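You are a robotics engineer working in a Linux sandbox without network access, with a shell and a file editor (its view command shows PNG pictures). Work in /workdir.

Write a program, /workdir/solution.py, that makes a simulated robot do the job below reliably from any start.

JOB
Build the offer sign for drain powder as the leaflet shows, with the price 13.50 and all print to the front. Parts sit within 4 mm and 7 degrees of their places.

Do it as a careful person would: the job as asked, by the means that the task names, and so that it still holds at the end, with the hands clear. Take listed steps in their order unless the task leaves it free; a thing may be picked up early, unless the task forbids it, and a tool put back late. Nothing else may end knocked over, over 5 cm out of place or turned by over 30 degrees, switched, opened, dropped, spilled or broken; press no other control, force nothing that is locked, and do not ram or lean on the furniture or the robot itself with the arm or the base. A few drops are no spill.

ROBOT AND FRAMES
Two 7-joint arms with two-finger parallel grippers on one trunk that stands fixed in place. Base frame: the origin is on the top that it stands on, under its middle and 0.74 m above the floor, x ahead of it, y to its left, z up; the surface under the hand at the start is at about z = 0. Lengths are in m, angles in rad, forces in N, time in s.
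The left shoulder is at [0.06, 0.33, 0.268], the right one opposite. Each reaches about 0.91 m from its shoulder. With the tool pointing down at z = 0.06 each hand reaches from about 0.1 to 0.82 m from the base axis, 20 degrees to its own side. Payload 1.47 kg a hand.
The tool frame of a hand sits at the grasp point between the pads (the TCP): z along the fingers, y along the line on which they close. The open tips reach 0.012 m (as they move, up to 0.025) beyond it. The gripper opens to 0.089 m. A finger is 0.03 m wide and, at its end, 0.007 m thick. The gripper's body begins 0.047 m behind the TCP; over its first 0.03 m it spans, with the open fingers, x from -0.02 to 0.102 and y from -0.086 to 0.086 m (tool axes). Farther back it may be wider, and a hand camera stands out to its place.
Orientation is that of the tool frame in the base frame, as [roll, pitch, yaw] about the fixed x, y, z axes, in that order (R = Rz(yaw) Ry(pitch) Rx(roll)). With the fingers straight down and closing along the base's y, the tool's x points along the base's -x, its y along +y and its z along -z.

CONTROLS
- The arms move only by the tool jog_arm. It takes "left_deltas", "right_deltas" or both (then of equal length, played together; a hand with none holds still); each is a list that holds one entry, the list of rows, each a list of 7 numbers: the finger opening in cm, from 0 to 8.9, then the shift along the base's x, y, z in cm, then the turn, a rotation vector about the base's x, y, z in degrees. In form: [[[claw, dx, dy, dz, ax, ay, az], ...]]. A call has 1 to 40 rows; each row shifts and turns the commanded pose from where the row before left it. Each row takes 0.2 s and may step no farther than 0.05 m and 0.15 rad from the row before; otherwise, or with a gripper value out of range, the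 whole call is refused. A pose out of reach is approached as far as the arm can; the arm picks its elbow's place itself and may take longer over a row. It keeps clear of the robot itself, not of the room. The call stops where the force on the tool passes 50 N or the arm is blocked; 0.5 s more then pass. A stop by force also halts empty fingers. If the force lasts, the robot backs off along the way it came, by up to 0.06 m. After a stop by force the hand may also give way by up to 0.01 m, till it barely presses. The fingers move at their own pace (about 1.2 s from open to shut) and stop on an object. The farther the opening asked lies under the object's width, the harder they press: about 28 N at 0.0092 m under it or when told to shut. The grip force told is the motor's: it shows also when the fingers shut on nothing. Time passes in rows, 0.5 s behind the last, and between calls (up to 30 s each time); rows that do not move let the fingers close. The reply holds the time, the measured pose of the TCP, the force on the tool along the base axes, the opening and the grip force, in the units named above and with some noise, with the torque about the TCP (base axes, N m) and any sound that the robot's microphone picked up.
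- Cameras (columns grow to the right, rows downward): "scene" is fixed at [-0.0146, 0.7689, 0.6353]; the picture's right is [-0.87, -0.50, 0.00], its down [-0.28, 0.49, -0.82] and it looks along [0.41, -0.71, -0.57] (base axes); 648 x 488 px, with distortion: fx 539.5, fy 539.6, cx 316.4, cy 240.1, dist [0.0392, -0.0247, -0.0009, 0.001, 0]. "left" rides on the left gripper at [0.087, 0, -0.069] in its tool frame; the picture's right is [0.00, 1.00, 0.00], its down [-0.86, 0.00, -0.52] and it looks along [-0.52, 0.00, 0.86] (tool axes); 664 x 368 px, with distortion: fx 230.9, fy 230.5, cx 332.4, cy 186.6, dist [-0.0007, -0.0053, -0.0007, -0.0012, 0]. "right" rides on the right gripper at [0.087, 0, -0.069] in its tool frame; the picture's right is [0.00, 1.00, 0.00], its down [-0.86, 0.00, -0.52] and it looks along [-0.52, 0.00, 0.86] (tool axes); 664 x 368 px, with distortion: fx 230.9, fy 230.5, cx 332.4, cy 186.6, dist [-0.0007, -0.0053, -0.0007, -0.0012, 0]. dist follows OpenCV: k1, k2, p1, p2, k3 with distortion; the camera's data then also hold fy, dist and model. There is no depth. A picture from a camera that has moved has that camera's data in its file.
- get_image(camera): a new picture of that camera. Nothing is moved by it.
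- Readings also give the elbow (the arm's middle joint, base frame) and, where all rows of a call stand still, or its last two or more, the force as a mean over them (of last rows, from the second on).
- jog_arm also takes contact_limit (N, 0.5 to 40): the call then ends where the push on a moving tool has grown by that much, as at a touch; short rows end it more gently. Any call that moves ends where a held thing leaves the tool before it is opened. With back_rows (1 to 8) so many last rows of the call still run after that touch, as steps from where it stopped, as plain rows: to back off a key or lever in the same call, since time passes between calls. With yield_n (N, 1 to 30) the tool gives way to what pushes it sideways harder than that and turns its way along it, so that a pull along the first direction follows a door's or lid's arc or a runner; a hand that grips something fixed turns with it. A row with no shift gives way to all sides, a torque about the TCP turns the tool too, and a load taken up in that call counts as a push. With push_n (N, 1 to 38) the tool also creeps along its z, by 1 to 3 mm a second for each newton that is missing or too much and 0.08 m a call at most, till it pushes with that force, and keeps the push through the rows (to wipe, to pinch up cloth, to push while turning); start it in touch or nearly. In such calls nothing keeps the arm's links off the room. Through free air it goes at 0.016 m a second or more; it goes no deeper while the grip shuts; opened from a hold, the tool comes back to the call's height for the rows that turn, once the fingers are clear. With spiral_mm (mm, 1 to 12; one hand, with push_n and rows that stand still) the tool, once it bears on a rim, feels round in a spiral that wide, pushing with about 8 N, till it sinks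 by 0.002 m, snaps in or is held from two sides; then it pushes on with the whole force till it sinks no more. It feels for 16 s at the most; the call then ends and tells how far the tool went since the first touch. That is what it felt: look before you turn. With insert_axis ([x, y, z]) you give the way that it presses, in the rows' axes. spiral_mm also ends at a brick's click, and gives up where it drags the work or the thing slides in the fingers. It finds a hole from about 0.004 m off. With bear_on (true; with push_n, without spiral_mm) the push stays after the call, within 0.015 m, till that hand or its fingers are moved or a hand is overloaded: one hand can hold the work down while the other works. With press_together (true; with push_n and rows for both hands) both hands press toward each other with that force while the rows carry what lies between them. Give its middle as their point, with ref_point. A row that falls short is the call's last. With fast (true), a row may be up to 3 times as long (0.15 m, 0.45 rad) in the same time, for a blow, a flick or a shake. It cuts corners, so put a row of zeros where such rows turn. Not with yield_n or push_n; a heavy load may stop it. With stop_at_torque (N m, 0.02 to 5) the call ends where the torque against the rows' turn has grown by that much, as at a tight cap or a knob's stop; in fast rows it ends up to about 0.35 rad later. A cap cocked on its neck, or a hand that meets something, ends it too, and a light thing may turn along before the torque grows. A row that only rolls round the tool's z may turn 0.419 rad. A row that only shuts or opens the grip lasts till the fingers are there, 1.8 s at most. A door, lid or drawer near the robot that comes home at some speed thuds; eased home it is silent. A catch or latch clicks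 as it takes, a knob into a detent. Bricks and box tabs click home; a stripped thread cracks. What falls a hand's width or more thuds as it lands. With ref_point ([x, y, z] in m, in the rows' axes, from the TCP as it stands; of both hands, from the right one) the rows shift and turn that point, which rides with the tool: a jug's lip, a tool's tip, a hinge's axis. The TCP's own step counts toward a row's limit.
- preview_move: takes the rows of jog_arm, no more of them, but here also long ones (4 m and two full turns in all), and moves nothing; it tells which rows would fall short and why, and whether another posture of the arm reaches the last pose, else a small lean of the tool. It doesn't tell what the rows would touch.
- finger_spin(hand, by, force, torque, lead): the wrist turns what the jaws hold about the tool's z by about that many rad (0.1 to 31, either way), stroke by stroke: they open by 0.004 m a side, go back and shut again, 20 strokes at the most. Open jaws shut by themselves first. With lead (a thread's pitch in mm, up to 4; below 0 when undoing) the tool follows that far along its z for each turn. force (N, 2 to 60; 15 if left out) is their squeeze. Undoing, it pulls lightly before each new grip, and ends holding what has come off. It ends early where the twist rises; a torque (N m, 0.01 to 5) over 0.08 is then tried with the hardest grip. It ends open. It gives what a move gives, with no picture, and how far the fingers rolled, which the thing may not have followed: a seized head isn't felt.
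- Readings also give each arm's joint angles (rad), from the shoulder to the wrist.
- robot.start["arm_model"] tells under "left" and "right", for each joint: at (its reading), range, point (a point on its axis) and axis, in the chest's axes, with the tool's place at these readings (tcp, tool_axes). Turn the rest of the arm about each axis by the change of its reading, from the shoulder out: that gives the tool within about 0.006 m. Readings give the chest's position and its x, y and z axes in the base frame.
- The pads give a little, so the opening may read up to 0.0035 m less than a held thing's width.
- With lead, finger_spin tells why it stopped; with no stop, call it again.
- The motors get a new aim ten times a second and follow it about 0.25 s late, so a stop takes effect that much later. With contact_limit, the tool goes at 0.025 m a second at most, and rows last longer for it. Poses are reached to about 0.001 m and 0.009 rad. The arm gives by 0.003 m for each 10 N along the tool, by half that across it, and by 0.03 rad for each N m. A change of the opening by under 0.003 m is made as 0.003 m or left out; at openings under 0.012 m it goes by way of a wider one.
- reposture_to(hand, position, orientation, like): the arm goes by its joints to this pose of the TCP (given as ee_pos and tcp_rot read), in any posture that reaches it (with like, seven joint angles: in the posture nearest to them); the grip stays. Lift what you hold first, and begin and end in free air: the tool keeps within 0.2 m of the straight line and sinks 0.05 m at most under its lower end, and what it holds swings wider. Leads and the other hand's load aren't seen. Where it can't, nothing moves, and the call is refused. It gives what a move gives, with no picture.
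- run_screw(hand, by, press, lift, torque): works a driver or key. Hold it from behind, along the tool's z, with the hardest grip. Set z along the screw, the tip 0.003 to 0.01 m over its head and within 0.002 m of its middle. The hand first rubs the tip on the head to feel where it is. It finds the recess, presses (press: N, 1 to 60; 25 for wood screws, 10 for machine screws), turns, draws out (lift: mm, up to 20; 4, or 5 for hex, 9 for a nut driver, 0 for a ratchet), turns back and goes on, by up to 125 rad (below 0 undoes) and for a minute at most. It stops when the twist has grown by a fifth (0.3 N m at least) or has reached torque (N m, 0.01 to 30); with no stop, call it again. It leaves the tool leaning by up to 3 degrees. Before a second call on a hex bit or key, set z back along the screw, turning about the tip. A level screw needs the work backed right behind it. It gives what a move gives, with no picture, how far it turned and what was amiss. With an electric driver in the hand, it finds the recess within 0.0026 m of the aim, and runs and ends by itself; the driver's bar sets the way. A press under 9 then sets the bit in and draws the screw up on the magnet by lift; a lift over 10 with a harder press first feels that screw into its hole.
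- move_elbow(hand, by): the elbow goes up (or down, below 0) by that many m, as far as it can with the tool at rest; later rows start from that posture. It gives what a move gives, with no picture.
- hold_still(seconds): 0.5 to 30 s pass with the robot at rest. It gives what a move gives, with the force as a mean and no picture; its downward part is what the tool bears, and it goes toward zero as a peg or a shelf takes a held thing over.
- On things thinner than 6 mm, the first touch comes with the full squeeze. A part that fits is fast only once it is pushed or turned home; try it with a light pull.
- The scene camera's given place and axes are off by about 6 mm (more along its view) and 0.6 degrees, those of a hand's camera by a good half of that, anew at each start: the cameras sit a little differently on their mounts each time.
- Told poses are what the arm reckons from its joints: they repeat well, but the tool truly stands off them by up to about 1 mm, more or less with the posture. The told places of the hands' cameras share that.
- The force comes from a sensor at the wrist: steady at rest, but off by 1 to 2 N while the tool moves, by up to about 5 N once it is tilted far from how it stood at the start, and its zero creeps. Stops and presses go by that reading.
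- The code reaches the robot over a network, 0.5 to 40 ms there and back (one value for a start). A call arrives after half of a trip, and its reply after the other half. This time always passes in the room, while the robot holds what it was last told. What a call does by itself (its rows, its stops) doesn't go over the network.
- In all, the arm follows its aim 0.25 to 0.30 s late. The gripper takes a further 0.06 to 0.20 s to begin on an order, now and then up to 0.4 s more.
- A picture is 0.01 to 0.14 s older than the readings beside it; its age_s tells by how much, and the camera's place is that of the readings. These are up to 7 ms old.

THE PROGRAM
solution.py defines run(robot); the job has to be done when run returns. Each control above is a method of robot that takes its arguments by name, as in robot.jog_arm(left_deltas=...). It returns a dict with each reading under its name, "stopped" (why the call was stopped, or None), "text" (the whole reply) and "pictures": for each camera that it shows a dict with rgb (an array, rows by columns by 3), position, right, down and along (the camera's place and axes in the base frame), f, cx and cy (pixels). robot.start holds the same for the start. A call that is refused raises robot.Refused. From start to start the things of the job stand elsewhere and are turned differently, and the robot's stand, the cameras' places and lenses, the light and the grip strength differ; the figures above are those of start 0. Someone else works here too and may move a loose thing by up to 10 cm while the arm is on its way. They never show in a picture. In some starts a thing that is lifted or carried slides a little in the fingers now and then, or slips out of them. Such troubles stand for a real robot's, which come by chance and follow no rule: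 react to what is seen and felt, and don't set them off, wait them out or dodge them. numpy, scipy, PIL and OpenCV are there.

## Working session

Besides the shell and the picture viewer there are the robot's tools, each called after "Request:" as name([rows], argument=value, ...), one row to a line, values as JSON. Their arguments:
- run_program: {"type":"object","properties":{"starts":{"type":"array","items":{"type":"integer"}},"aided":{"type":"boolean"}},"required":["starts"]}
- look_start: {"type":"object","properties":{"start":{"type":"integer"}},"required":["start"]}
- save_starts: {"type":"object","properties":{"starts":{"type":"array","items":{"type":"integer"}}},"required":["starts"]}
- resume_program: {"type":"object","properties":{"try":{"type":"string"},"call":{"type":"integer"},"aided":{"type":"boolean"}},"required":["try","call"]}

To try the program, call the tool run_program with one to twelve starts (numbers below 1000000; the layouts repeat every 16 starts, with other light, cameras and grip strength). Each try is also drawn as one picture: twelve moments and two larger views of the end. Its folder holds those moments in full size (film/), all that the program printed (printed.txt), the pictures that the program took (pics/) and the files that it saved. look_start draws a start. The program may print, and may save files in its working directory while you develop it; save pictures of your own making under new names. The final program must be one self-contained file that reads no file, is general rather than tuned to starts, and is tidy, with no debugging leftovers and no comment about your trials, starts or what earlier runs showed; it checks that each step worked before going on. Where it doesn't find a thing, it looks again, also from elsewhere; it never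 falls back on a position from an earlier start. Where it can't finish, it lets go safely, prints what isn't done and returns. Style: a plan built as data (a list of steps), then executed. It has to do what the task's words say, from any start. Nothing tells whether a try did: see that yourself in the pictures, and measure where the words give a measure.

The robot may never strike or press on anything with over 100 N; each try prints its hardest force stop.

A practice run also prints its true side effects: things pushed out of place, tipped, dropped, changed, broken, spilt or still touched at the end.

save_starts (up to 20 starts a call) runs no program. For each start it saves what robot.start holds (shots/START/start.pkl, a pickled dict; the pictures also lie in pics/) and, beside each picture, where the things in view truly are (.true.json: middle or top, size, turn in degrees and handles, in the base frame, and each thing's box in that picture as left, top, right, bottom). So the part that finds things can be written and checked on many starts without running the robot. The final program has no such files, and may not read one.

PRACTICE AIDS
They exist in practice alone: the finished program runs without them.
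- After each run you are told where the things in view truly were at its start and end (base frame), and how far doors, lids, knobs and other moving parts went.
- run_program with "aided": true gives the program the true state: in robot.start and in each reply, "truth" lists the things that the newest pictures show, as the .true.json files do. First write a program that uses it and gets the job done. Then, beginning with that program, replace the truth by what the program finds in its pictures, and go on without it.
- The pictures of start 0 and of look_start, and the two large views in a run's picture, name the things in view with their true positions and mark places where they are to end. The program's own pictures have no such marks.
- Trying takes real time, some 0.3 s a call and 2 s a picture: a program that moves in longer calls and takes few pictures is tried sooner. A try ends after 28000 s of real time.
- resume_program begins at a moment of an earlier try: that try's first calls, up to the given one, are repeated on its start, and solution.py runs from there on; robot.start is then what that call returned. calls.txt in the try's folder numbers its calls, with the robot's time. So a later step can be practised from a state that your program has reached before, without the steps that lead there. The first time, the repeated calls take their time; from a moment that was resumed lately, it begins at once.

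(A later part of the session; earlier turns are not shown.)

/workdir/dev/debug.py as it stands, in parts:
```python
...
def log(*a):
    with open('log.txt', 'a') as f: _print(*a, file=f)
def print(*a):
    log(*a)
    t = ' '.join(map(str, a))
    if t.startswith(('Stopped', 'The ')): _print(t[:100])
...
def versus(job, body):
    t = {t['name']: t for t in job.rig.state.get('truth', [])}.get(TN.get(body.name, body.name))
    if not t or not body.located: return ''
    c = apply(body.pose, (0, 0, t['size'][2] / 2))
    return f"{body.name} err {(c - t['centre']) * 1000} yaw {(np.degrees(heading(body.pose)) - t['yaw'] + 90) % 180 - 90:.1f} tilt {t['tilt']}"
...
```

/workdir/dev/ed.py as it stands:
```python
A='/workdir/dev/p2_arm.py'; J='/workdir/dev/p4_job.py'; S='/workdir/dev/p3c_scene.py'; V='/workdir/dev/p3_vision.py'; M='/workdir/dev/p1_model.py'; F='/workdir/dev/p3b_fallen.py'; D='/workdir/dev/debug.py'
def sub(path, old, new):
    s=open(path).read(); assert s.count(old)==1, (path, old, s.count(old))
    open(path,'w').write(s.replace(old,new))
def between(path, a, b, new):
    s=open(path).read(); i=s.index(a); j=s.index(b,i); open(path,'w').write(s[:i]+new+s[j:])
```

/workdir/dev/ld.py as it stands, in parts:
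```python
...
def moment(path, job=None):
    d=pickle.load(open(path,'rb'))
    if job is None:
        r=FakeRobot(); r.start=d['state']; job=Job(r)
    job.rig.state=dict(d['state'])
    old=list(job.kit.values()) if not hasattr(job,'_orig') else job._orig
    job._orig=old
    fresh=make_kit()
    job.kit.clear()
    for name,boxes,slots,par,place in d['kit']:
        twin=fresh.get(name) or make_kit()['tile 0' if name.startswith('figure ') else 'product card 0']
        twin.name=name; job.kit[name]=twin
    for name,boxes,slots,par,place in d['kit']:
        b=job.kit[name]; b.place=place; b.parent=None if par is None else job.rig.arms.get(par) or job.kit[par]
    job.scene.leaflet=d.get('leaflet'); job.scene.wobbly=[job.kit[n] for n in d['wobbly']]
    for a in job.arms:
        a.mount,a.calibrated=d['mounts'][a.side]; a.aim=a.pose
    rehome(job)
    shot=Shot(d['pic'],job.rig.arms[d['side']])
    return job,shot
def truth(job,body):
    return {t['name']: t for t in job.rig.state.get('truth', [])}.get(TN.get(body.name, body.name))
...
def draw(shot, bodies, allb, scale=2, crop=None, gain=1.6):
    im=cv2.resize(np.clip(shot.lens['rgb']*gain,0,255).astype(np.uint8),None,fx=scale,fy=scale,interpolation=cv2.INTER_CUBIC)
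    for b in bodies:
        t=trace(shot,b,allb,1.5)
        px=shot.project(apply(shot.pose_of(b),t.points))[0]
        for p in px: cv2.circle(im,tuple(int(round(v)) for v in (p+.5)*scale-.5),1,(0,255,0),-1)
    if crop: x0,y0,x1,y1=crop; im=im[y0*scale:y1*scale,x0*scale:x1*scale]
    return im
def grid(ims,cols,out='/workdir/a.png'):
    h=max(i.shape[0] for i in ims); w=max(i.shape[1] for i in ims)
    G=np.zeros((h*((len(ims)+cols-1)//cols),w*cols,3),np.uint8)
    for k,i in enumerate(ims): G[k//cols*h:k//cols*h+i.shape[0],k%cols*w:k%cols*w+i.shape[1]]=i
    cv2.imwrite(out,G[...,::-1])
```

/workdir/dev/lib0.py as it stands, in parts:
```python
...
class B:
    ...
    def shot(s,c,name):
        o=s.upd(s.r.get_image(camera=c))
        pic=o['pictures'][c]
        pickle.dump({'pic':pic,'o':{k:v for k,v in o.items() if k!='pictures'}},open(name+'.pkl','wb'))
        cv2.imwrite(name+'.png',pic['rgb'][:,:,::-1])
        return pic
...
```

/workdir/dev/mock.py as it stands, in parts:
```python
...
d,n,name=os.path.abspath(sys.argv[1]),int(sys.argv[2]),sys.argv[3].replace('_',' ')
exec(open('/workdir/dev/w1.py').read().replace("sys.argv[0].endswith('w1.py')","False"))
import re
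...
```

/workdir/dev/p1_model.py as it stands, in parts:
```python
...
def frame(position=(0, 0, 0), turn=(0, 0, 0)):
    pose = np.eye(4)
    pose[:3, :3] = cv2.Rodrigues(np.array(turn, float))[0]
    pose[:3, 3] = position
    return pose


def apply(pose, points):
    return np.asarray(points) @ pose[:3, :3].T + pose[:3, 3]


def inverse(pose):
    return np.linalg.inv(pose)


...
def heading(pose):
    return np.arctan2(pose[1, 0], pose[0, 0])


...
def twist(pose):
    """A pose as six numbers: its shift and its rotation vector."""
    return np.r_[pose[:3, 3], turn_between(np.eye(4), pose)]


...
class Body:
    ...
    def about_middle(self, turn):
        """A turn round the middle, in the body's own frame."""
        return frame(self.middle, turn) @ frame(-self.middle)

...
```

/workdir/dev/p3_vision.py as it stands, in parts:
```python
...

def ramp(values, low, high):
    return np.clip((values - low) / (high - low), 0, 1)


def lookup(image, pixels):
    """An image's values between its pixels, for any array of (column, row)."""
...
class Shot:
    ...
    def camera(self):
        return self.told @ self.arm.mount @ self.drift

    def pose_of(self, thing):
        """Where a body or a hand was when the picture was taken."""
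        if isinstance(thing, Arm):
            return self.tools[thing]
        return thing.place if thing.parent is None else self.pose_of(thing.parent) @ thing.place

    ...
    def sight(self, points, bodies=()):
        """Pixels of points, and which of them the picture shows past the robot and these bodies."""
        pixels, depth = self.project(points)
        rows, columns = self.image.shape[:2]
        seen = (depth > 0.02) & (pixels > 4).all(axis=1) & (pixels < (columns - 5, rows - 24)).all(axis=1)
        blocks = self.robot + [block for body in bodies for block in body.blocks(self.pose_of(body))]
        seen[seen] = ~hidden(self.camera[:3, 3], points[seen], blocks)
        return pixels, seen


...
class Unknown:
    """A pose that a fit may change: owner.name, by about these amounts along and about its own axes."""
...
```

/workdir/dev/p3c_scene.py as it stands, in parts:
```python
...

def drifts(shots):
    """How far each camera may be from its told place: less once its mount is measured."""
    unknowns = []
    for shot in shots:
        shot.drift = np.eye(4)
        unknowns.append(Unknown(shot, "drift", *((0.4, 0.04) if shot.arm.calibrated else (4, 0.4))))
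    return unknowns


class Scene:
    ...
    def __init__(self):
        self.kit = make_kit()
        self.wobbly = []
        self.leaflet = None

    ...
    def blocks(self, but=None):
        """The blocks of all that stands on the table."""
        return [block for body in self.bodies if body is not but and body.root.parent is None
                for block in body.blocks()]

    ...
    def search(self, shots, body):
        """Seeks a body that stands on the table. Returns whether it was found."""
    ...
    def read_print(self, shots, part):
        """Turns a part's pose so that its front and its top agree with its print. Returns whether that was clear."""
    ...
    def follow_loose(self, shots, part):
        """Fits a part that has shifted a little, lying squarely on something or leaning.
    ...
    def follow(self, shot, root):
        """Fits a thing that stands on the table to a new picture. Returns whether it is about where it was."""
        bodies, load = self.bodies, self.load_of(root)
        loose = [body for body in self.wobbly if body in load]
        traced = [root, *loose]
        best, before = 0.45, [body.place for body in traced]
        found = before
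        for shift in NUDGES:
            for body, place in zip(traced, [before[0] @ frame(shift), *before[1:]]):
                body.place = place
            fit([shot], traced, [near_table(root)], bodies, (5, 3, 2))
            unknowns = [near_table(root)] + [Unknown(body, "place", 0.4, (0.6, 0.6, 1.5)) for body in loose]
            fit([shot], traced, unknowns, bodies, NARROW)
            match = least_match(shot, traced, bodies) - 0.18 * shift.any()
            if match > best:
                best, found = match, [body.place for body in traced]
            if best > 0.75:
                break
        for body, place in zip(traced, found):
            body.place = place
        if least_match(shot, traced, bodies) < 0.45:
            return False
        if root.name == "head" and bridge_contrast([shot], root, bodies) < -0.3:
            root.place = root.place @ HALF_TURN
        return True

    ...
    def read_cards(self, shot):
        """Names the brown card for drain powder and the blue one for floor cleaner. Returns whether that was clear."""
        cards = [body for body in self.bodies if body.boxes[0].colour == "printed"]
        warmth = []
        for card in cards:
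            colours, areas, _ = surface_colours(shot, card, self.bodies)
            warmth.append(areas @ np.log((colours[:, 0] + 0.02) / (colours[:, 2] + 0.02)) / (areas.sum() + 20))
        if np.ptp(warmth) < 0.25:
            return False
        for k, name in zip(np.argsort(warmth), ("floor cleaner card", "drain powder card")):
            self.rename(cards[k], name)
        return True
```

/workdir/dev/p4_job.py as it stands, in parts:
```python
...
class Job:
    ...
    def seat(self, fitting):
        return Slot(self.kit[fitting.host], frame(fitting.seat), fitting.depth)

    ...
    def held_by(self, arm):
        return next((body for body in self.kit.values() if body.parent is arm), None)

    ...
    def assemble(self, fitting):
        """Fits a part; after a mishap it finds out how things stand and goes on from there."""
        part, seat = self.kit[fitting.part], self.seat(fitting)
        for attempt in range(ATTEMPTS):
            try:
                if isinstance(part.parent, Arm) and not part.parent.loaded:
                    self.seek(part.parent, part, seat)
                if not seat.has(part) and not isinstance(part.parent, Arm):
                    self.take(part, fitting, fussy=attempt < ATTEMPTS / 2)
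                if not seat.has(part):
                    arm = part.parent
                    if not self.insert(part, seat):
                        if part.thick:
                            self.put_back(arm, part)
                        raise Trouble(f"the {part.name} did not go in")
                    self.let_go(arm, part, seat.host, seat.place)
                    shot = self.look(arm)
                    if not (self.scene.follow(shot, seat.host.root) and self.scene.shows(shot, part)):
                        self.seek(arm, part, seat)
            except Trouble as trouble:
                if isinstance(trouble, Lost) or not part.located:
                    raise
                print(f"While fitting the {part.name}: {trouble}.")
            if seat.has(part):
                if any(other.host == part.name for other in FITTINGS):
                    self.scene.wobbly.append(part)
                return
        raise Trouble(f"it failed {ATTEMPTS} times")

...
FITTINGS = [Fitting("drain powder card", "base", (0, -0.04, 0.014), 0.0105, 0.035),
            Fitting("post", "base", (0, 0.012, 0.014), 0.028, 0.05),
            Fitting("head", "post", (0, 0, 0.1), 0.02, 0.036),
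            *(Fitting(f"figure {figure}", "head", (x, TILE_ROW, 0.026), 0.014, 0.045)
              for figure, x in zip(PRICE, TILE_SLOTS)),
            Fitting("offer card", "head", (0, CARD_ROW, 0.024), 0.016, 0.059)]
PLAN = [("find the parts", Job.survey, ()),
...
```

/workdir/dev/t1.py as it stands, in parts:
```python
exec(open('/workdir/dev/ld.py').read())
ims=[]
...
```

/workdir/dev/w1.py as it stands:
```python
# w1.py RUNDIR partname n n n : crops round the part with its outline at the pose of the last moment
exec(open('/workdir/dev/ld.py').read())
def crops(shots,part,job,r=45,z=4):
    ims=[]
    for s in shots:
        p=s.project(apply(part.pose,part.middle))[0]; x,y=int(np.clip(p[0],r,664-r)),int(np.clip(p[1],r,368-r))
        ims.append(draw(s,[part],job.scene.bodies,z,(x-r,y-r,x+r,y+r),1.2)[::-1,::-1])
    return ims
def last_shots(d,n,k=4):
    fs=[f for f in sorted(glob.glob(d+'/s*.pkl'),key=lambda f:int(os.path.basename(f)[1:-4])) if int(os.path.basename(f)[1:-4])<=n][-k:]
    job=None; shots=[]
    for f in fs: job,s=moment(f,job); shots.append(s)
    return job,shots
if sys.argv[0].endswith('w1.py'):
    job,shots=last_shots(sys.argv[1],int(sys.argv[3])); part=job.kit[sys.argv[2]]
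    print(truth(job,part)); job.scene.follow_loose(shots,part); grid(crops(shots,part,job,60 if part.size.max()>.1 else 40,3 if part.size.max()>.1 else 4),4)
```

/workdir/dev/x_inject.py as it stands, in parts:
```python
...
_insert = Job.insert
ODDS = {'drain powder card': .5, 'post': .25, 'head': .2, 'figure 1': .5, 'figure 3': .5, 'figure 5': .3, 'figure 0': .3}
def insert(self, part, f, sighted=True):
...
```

```bash
cd /workdir; cat > dev/c1.py <<'E'
exec(open('/workdir/dev/w1.py').read().replace("sys.argv[0].endswith('w1.py')","False"))
def patch(shot,part,bodies,side=-1):
    w,d,h=part.size
    z,x=np.mgrid[h+.006:-.006:-0.001,-w/2-.006:w/2+.006:0.001]
    px,seen=shot.sight(apply(shot.pose_of(part),np.c_[-side*x.ravel(),np.full(x.size,side*(d/2+1e-4)),z.ravel()]),bodies)
    im=lookup(shot.image,px.reshape(*x.shape,2)); seen=seen.reshape(x.shape)
    return np.uint8(np.clip(im*170*(0.5+0.5*seen[...,None]),0,255))
ims=[]
for d,n,k,name,sides in [(93,210,4,'drain powder card',(-1,)),(94,313,4,'drain powder card',(-1,1)),(94,498,4,'drain powder card',(-1,1)),(93,1973,1,'drain powder card',(-1,)),(99,489,1,'drain powder card',(-1,)),(100,375,1,'drain powder card',(-1,))]:
    job,shots=last_shots(f'runs/047_start{d}',n,k); part=job.kit[name]
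    if k>1 and not part.parent: job.scene.follow_loose(shots,part); job.scene.read_print(shots,part)
    for s in shots:
        for side in sides:
            v=apply(inverse(part.pose),s.camera[:3,3])-part.middle
            if side*v[1]>0.3*np.linalg.norm(v):
                im=cv2.resize(patch(s,part,job.scene.bodies,side),None,fx=2,fy=2,interpolation=cv2.INTER_CUBIC); cv2.putText(im,f'{d} {n} {side}',(2,12),0,.4,(0,255,0)); ims.append(im)
for d,n in [(93,1973),(99,489),(100,375),(98,1372)]:
    job,shots=last_shots(f'runs/047_start{d}',n,1); ims.append(patch(shots[0],job.kit['offer card'],job.scene.bodies))
grid(ims,5)
E
python3 dev/c1.py
```

```text
(no output)
```

View /workdir/a.png

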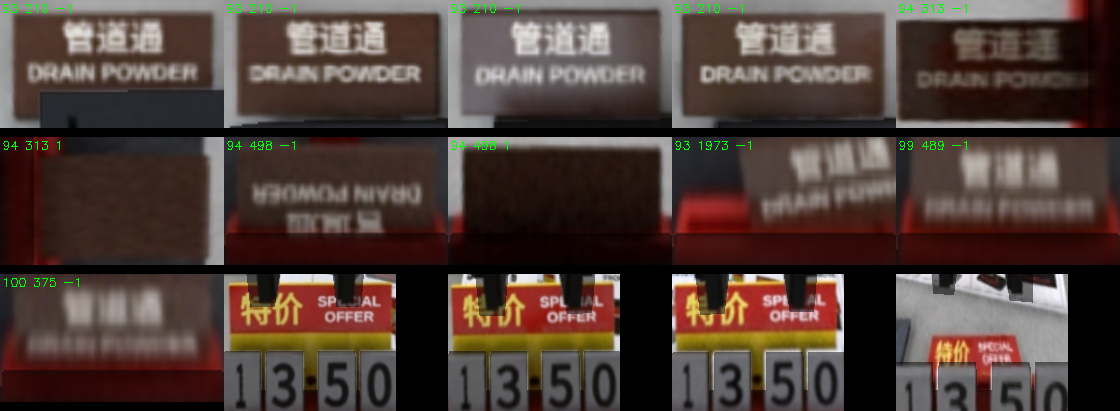

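```bash
cd /workdir; cat > dev/c2.py <<'E'
exec(open('/workdir/dev/c1.py').read().split("ims=[]")[0])
ims=[]
job,shots=last_shots('runs/047_start94',995,4); part=job.kit['figure 5']; ims+=crops(shots,part,job,45,3)
job,shots=last_shots('runs/047_start94',1020,4); part=job.kit['figure 5']; ims+=crops(shots,part,job,45,3)
job,shots=last_shots('runs/047_start96',1668,4); part=job.kit['figure 5']; ims+=crops(shots,part,job,45,3); print(versus(job,part))
for s in shots: print(s.camera[:3,3]*1000)
job,shots=last_shots('runs/047_start100',375,1); ims.append(patch(shots[0],job.kit['head'],job.scene.bodies))
job,shots=last_shots('runs/047_start98',843,4)
for s in shots[:3]: ims.append(patch(s,job.kit['head'],job.scene.bodies))
grid(ims,4)
E
python3 dev/c2.py
```

```text
figure 5 err [  6.5 -10.5  -0. ] yaw -76.8 tilt 90
[442.4 616.  293.1]
[215.3 776.4 293.5]
[ 54.7 550.  293.4]
[282.5 389.5 293.3]
```

View /workdir/a.png

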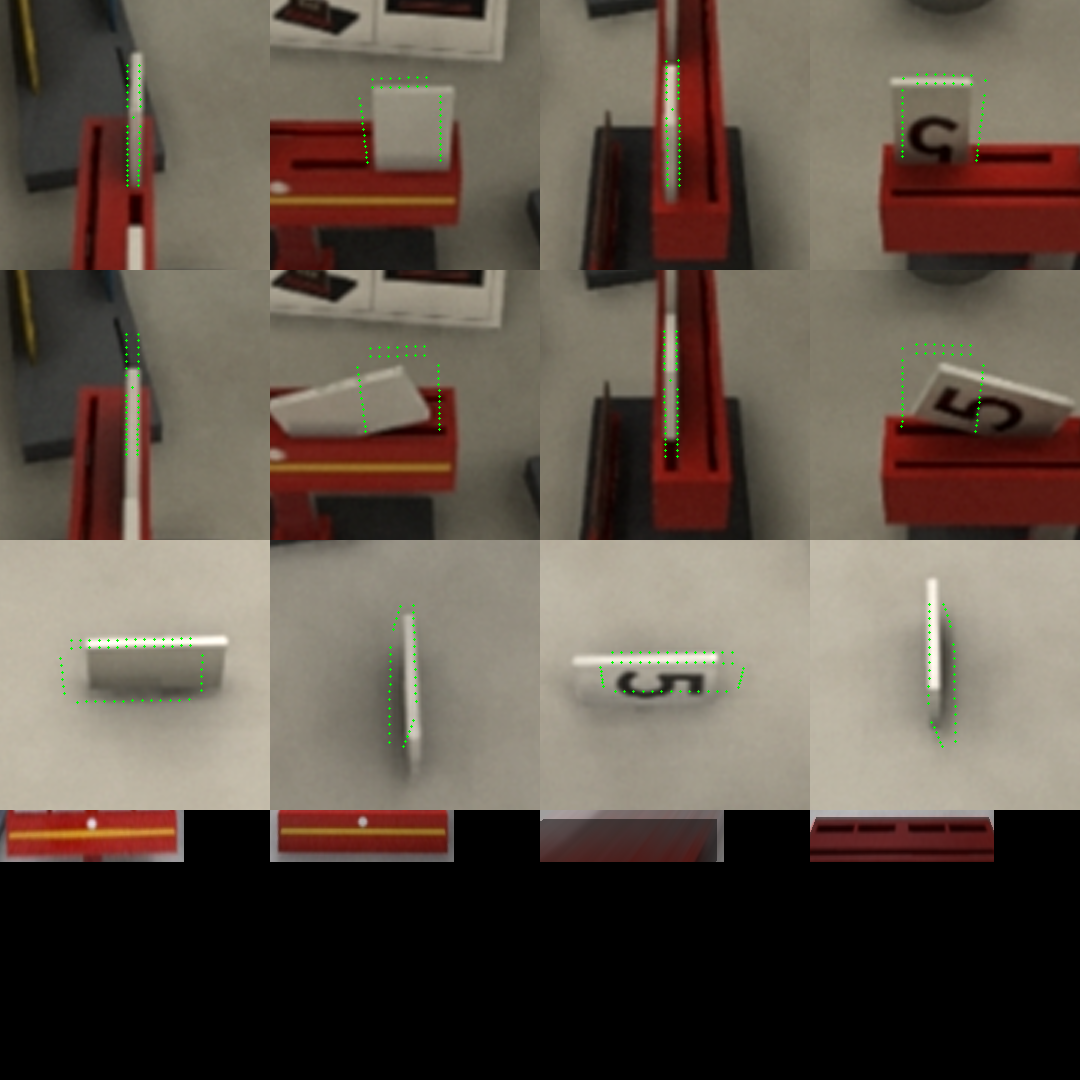

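```bash
cd /workdir; cat > dev/c3.py <<'E'
exec(open('/workdir/dev/w1.py').read().replace("sys.argv[0].endswith('w1.py')","False"))
job,shots=last_shots('runs/047_start98',1335,1); s=shots[0]; ims=[]
for n in (1335,1343):
    job,(s,)=last_shots('runs/047_start98',n,1); job.scene.follow(s,job.kit['base'])
    for k in ('base','post','head'): print(versus(job,job.kit[k]), truth(job,job.kit[k])['centre'], twist(job.kit[k].place)[3:]*57.3)
    ims.append(draw(s,[job.kit[k] for k in ('base','post','head')],job.scene.bodies,3,(232,60,432,368),1.3))
grid(ims,2)
E
python3 dev/c3.py
```

```text
base err [-0.2 -0.4  0.4] yaw -0.2 tilt 0 [0.27, -0.1, 0.021] [ -0.   -0.  -90.2]
post err [ 0.5 -0.6  0.5] yaw -0.0 tilt 0 [0.282, -0.1, 0.074] [-0.4 -0.   0.2]
head err [ 0.9 -0.5  0.8] yaw 0.3 tilt 0 [0.282, -0.1, 0.134] [ 0.1 -0.3  0.4]
base err [-0.  -0.3  0.5] yaw -0.4 tilt 0 [0.27, -0.1, 0.021] [ -0.    0.  -90.4]
post err [ 1.6 -0.7  0.6] yaw 0.6 tilt 0 [0.282, -0.1, 0.074] [-1.2  0.1  1. ]
head err [ 3.1 -0.8  0.8] yaw 1.8 tilt 0 [0.282, -0.1, 0.134] [-0.1 -0.3  1.1]
```

View /workdir/a.png

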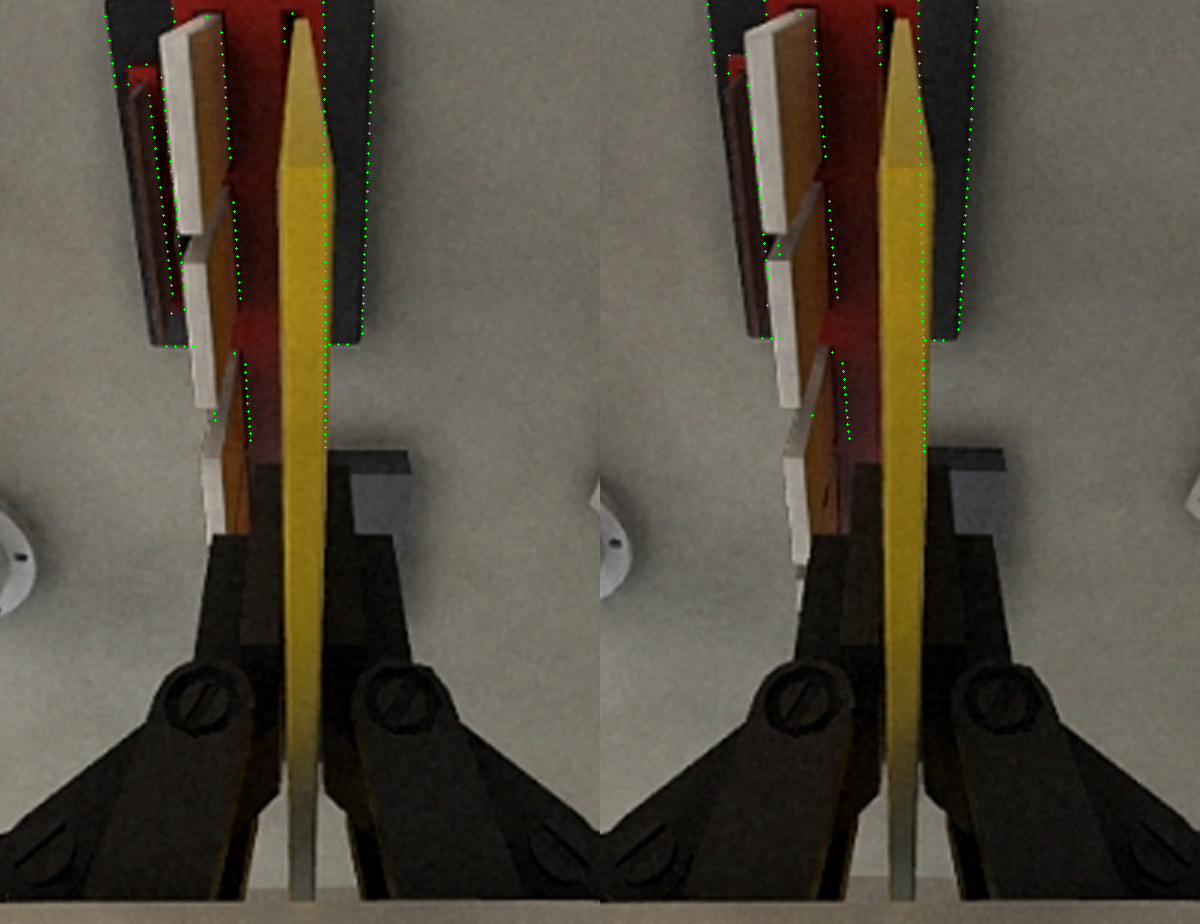

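```bash
cd /workdir; python3 - <<'E'
exec(open('dev/ed.py').read())
sub(V,"""        blocks = self.robot + [block for body in bodies for block in body.blocks(self.pose_of(body))]
""","""        blocks = self.robot + [(pose, half + HELD_BLUR * isinstance(body.parent, Arm))
                               for body in bodies for pose, half in body.blocks(self.pose_of(body))]
""")
sub(V,"""def ramp(values""","""HELD_BLUR = 0.002


def ramp(values""")
sub(S,"""def drifts(shots):""","""PULL = 0.5
def in_its_play(body, seat):
    \"\"\"Leaves room for the play of a part in its seat, between where it was last seen and the middle of that play.\"\"\"
    off = twist(inverse(seat) @ body.place) * PULL
    return Unknown(body, "place", 0.4, (0.6, 0.6, 1.5), seat @ frame(off[:3], off[3:]))


def drifts(shots):""")
sub(S,"""[Unknown(body, "place", 0.4, (0.6, 0.6, 1.5)) for body in loose]""","""[in_its_play(body, self.wobbly[body]) for body in loose]""")
sub(S,"self.wobbly = []","self.wobbly = {}")
sub(J,"self.scene.wobbly.append(part)","self.scene.wobbly[part] = seat.place")
sub('/workdir/dev/ld.py',"job.scene.wobbly=[job.kit[n] for n in d['wobbly']]","job.scene.wobbly={job.kit[n]:frame(next(f.seat for f in FITTINGS if f.part==n)) for n in d['wobbly']}")
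E
cat > dev/c4.py <<'E'
exec(open('/workdir/dev/ld.py').read())
import re
HELD_BLUR,PULL=float(sys.argv[1]),float(sys.argv[2])
rows=[]
for d in sorted(glob.glob('runs/04[67]_start*')):
    ns=[int(n) for n in re.findall(r'\[(\d+)\] follow True base.*head err',open(d+'/log.txt').read())]
    job=None; keep=None
    for n in ns:
        if not os.path.exists(f'{d}/s{n:03d}.pkl'): continue
        job,s=moment(f'{d}/s{n:03d}.pkl',job); K=[job.kit[k] for k in ('base','post','head')]
        if K[2] not in job.scene.wobbly: continue
        if keep:
            for b,p in zip(K,keep): b.place=p
        ok=job.scene.follow(s,K[0]); keep=[b.place for b in K]; t=truth(job,K[2]); h=job.held_by(s.arm)
        if t: rows.append([ok,0 if not h else 2 if h.name=='offer card' else 1,*(apply(K[2].pose,K[2].middle)-t['centre'])*1000,(np.degrees(heading(K[2].pose))-t['yaw']+90)%180-90,np.degrees(np.arccos(K[2].pose[2,2]))-t['tilt']])
R=np.array(rows); np.set_printoptions(precision=2)
for k in range(3):
    r=R[R[:,1]==k]; print(sys.argv[1:],k,len(r),'fails',(1-r[:,0]).sum(),'rms',np.sqrt((r[:,2:]**2).mean(0)),'max',np.abs(r[:,2:]).max(0))
E
export OMP_NUM_THREADS=1; (python3 dev/c4.py 0 1; python3 dev/c4.py 0.002 0.5)> /tmp/a & (python3 dev/c4.py 0.002 1; python3 dev/c4.py 0.002 0) > /tmp/b; wait; cat /tmp/a /tmp/b
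```

```text
['0', '1'] 0 115 fails 0.0 rms [0.57 0.78 0.53 0.38 0.68] max [1.81 2.56 1.58 1.22 1.66]
['0', '1'] 1 70 fails 0.0 rms [0.59 0.59 0.56 0.26 0.52] max [1.84 1.57 1.15 0.76 1.4 ]
['0', '1'] 2 13 fails 0.0 rms [1.21 0.72 0.69 0.63 0.91] max [3.09 1.17 1.53 1.73 1.54]
['0.002', '0.5'] 0 115 fails 0.0 rms [0.57 0.74 0.46 0.4  0.67] max [1.9  2.48 1.61 0.92 1.85]
['0.002', '0.5'] 1 70 fails 0.0 rms [0.58 0.59 0.56 0.26 0.54] max [1.84 1.56 1.24 0.72 1.66]
['0.002', '0.5'] 2 13 fails 0.0 rms [0.84 0.71 0.3  0.39 0.4 ] max [1.73 1.12 0.66 0.73 0.78]
['0.002', '1'] 0 115 fails 0.0 rms [0.55 0.79 0.53 0.38 0.69] max [1.57 2.55 1.58 1.07 1.63]
['0.002', '1'] 1 70 fails 0.0 rms [0.58 0.59 0.56 0.26 0.52] max [1.85 1.56 1.18 0.75 1.38]
['0.002', '1'] 2 13 fails 0.0 rms [0.76 0.72 0.65 0.45 0.84] max [1.64 1.19 1.44 0.84 1.63]
['0.002', '0'] 0 115 fails 0.0 rms [0.58 0.74 0.44 0.44 0.73] max [2.07 2.42 1.65 1.09 2.3 ]
['0.002', '0'] 1 70 fails 0.0 rms [0.58 0.63 0.53 0.26 0.62] max [1.79 1.57 1.21 0.7  2.32]
['0.002', '0'] 2 13 fails 0.0 rms [0.87 0.7  0.24 0.41 0.3 ] max [1.72 1.06 0.48 0.77 0.6 ]
```

```bash
cd /workdir; python3 - <<'E'
exec(open('dev/ed.py').read())
sub(S,"PULL = 0.5\n","")
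sub(S,"twist(inverse(seat) @ body.place) * PULL","twist(inverse(seat) @ body.place) / 2")
sub(S,"""Leaves room for the play of a part in its seat, between where it was last seen and the middle of that play.""","""Leaves room for a part's play in its seat, about halfway between there and where it was last seen.""")
E
cat > dev/c5.py <<'E'
exec(open('/workdir/dev/c1.py').read().split("ims=[]")[0])
acc={}
for d in sorted(glob.glob('runs/04[67]_start*')):
    import re
    n=int(re.search(r'\[(\d+)\] survey',open(d+'/log.txt').read()).group(1))
    fs=sorted(glob.glob(d+'/s*.pkl'),key=lambda f:int(os.path.basename(f)[1:-4]))
    ref,_=moment([f for f in fs if int(os.path.basename(f)[1:-4])>n][0])
    for f in [f for f in fs if int(os.path.basename(f)[1:-4])<=n]:
        job,s=moment(f)
        for a in job.arms: a.mount=ref.rig.arms[a.side].mount
        for name in ('drain powder card','offer card'):
            p=ref.kit[name]; v=apply(inverse(p.pose),s.camera[:3,3])-p.middle
            if -v[1]>.45*np.linalg.norm(v) and np.linalg.norm(v)<.5 and s.sight(apply(p.pose,p.size*np.array([(-.5,-.6,.9),(.5,-.6,.9),(0,-.6,.6)])),ref.scene.bodies)[1].all():
                acc.setdefault(name,[]).append(patch(s,p,ref.scene.bodies))
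ims=[]
for k,v in acc.items():
    print(k,len(v)); im=cv2.resize(np.uint8(np.median(v,axis=0)),None,fx=4,fy=4,interpolation=cv2.INTER_CUBIC)
    for z in range(im.shape[0]-24,0,-40): im[z,:30]=(0,255,0)
    for x in range(24,im.shape[1],40): im[-20:,x]=(0,255,0)
    ims.append(im)
grid(ims,2)
E
python3 dev/c5.py
```

```text
Traceback (most recent call last):
  File "/workdir/dev/c5.py", line 5, in <module>
    n=int(re.search(r'\[(\d+)\] survey',open(d+'/log.txt').read()).group(1))
          ^^^^^^^^^^^^^^^^^^^^^^^^^^^^^^^^^^^^^^^^^^^^^^^^^^^^^^^^^^^^^^
AttributeError: 'NoneType' object has no attribute 'group'
```

View /workdir/a.png

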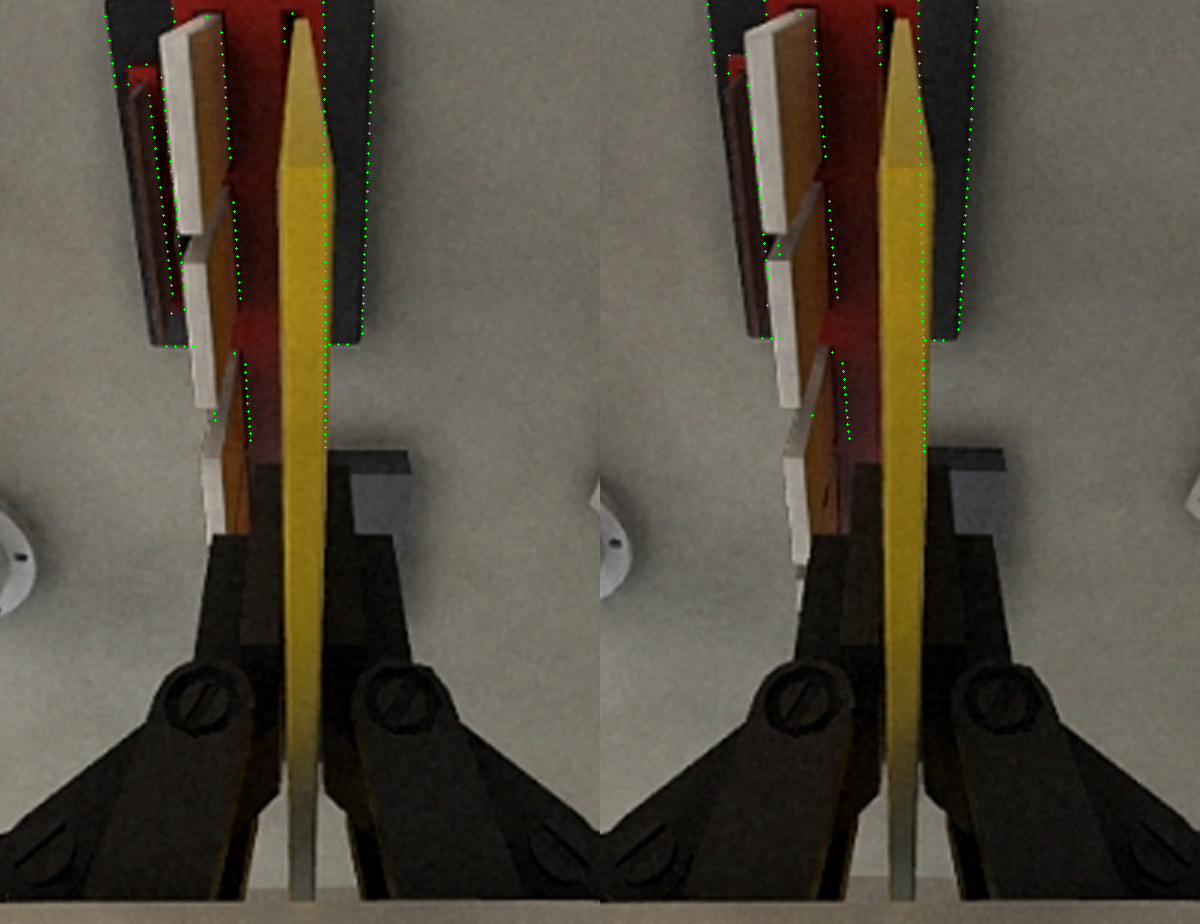

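```bash
cd /workdir; sed -i "s/\\\\\] survey'/\\\\] choose_hold'/; s#runs/04\[67\]_start\*#runs/04[67]_start*#" dev/c5.py; grep -n "re.search" dev/c5.py; python3 dev/c5.py
```

```text
5:    n=int(re.search(r'\[(\d+)\] choose_hold',open(d+'/log.txt').read()).group(1))
drain powder card 3
offer card 4
```

View /workdir/a.png

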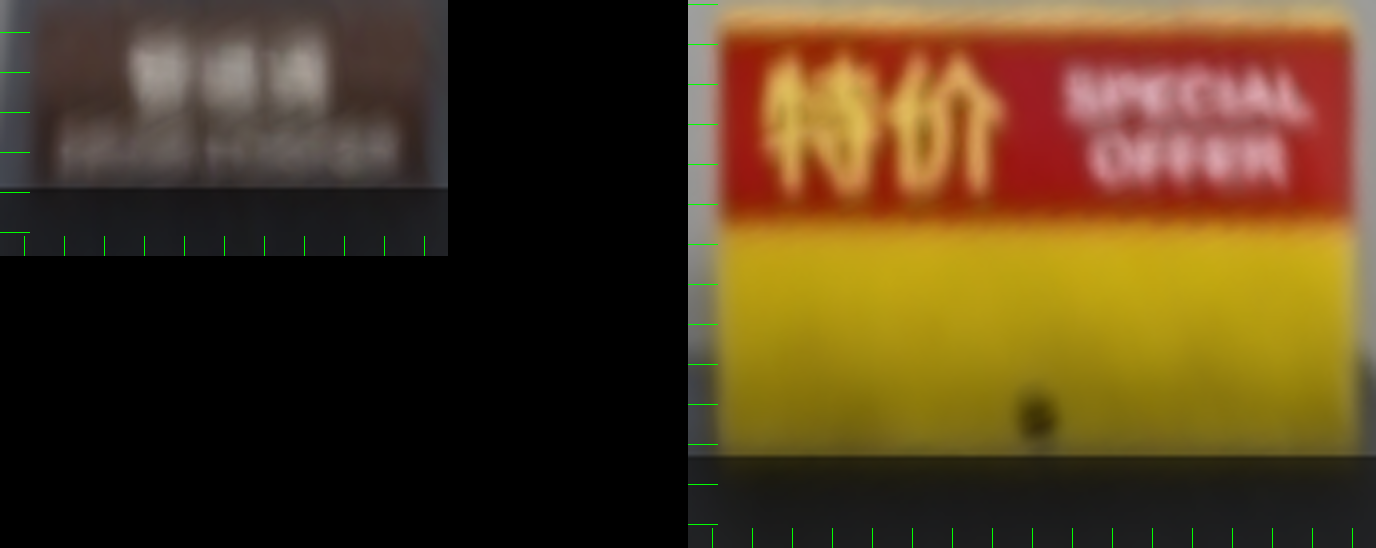

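```bash
cd /workdir; cat >> dev/p3_vision.py <<'E'


# The light patches of the cards' print: left, right, bottom and top in mm, and how light they are.
CARD_PRINT = {"drain powder card": [(-25, 25, 31, 47, 1), (-43, 43, 16, 26, 0.7)],
              "offer card": [(-90, 90, -10, 76, 1), (-68, -8, 84, 116, 0.7), (10, 68, 85, 113, 0.6)]}


def card_score(shot, card, bodies):
    """How like its print a card's front is, up to 1; 0 if the picture doesn't show enough of it."""
    (width, depth, height), pose = card.size * 1000, shot.pose_of(card)
    z, x = np.mgrid[4:height - 3:2, 4 - width / 2:width / 2 - 3:2].reshape(2, -1)
    pixels, seen = shot.sight(apply(pose, np.c_[x, np.full(len(x), -depth / 2 - 0.1), z] / 1000), bodies)
    view = apply(inverse(pose), shot.camera[:3, 3]) - card.middle
    if -view[1] < 0.4 * np.linalg.norm(view) or seen.mean() < 0.3:
        return 0
    light, x, z = np.log(lookup(shot.image[..., 1], pixels[seen]) + 0.05), x[seen], z[seen]
    shapes = [sum(level * ramp(np.minimum(x + dx - left, right - x - dx), -2, 2)
                  * ramp(np.minimum(z + dz - low, high - z - dz), -2, 2)
                  for left, right, low, high, level in CARD_PRINT[card.name])
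              for dx, dz in itertools.product((-3, 0, 3), (-4, -2, 0, 2, 4))]
    values, shading = np.transpose([light, *shapes]), np.c_[np.ones(len(x)), x, z]
    values -= shading @ np.linalg.lstsq(shading, values, rcond=None)[0]
    values /= np.linalg.norm(values, axis=0) + 0.03 * np.sqrt(len(x)) * np.eye(len(shapes) + 1)[0] + 1e-9
    return (values[:, 0] @ values[:, 1:]).max()
E
cat > dev/c6.py <<'E'
exec(open('/workdir/dev/w1.py').read().replace("sys.argv[0].endswith('w1.py')","False"))
import re
np.set_printoptions(precision=2)
def flips(shots,part,job):
    place=part.place; out=[]
    for turn in [part.about_middle(t) for t in np.pi*np.eye(4,3,-1)]:
        part.place=place@turn; out.append(max(card_score(s,part,job.scene.bodies) for s in shots))
    part.place=place; return np.array(out)
for d in sorted(glob.glob('runs/04[67]_start*')):
    log=open(d+'/log.txt').read()
    for n in sorted(set(map(int,re.findall(r'\[(\d+)\] read_print REC \w+ \S+ drain',log)))):
        job,shots=last_shots(d,n,4); part=job.kit['drain powder card']
        if job.scene.follow_loose(shots,part): print(d[-2:],n,flips(shots,part,job),bool(part.parent),end=' | ')
    if 'Done: fit the offer card' in log:
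        for n in sorted(set(map(int,re.findall(r'\[(\d+)\] follow True base',log.split('Done: fit the offer card')[1])))):
            job,(s,)=last_shots(d,n,1); job.scene.follow(s,job.kit['base'])
            print('\n  final',d[-2:],n,flips([s],job.kit['drain powder card'],job),flips([s],job.kit['offer card'],job),end='')
    print()
E
python3 dev/c6.py
```

```text
83 159 [0.   0.03 0.   0.04] False | 


86 162 [0.   0.12 0.   0.11] False | 

88 163 [0.   0.3  0.   0.85] False | 88 250 [0.   0.31 0.   0.85] False | 88 337 [0.   0.3  0.   0.85] False | 88 451 [0.   0.27 0.   0.86] False | 88 539 [0.   0.27 0.   0.86] False | 88 626 [0.   0.27 0.   0.86] False | 88 713 [0.   0.3  0.   0.86] False | 88 800 [0.   0.29 0.   0.86] False | 88 887 [0.   0.29 0.   0.86] False | 88 974 [0.   0.28 0.   0.86] False | 88 1030 [0.86 0.   0.28 0.  ] False | 88 1120 [0.   0.31 0.   0.86] False | 88 1208 [0.   0.32 0.   0.85] False | 88 1297 [0.   0.29 0.   0.86] False | 
89 160 [0.   0.85 0.   0.27] False | 89 228 [0.   0.83 0.   0.28] False | 89 297 [0.   0.84 0.   0.26] False | 89 365 [0.   0.84 0.   0.27] False | 89 434 [0.   0.83 0.   0.25] False | 89 503 [0.   0.83 0.   0.28] False | 89 571 [0.   0.83 0.   0.26] False | 89 640 [0.   0.83 0.   0.25] False | 89 709 [0.   0.84 0.   0.26] False | 89 778 [0.   0.83 0.   0.25] False | 89 846 [0.   0.83 0.   0.25] False | 89 881 [0.72 0.   0.22 0.  ] False | 
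90 160 [0.   0.27 0.   0.89] False | 90 246 [0.   0.27 0.   0.89] False | 90 332 [0.   0.28 0.   0.89] False | 90 418 [0.   0.28 0.   0.89] False | 90 504 [0.   0.27 0.   0.87] False | 90 590 [0.   0.28 0.   0.89] False | 90 656 [0.   0.27 0.   0.89] False | 90 741 [0.   0.31 0.   0.89] False | 



  final 00 360 [0.81 0.   0.19 0.  ] [0.69 0.   0.27 0.  ]
93 161 [0.   0.29 0.   0.85] False | 93 210 [0.   0.84 0.   0.35] False | 93 257 [0.   0.36 0.   0.86] False | 93 295 [0.84 0.   0.3  0.  ] False | 93 452 [0.   0.14 0.   0.16] False | 93 487 [0.78 0.29 0.24 0.3 ] True | 93 544 [0.03 0.07 0.06 0.  ] True | 
  final 93 1973 [0.41 0.   0.33 0.  ] [0.67 0.   0.3  0.  ]
94 178 [0.   0.29 0.   0.88] False | 94 313 [0.71 0.13 0.29 0.1 ] True | 94 498 [0.17 0.   0.8  0.  ] True | 

  final 95 1273 [0.74 0.   0.36 0.  ] [0.67 0.   0.29 0.  ]


  final 97 816 [0.78 0.   0.14 0.  ] [0.68 0.   0.25 0.  ]
98 171 [0.   0.11 0.   0.27] False | 98 234 [0.23 0.3  0.83 0.3 ] True | 98 310 [0.83 0.04 0.19 0.  ] True | 
  final 98 1357 [0.76 0.   0.23 0.  ] [0.28 0.   0.14 0.  ]
  final 98 1362 [0 0 0 0] [0.15 0.   0.18 0.  ]
  final 98 1367 [0 0 0 0] [0.34 0.   0.16 0.  ]
  final 98 1372 [0 0 0 0] [0.04 0.   0.29 0.  ]

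  final 99 472 [0.77 0.   0.11 0.  ] [0.68 0.   0.29 0.  ]
```

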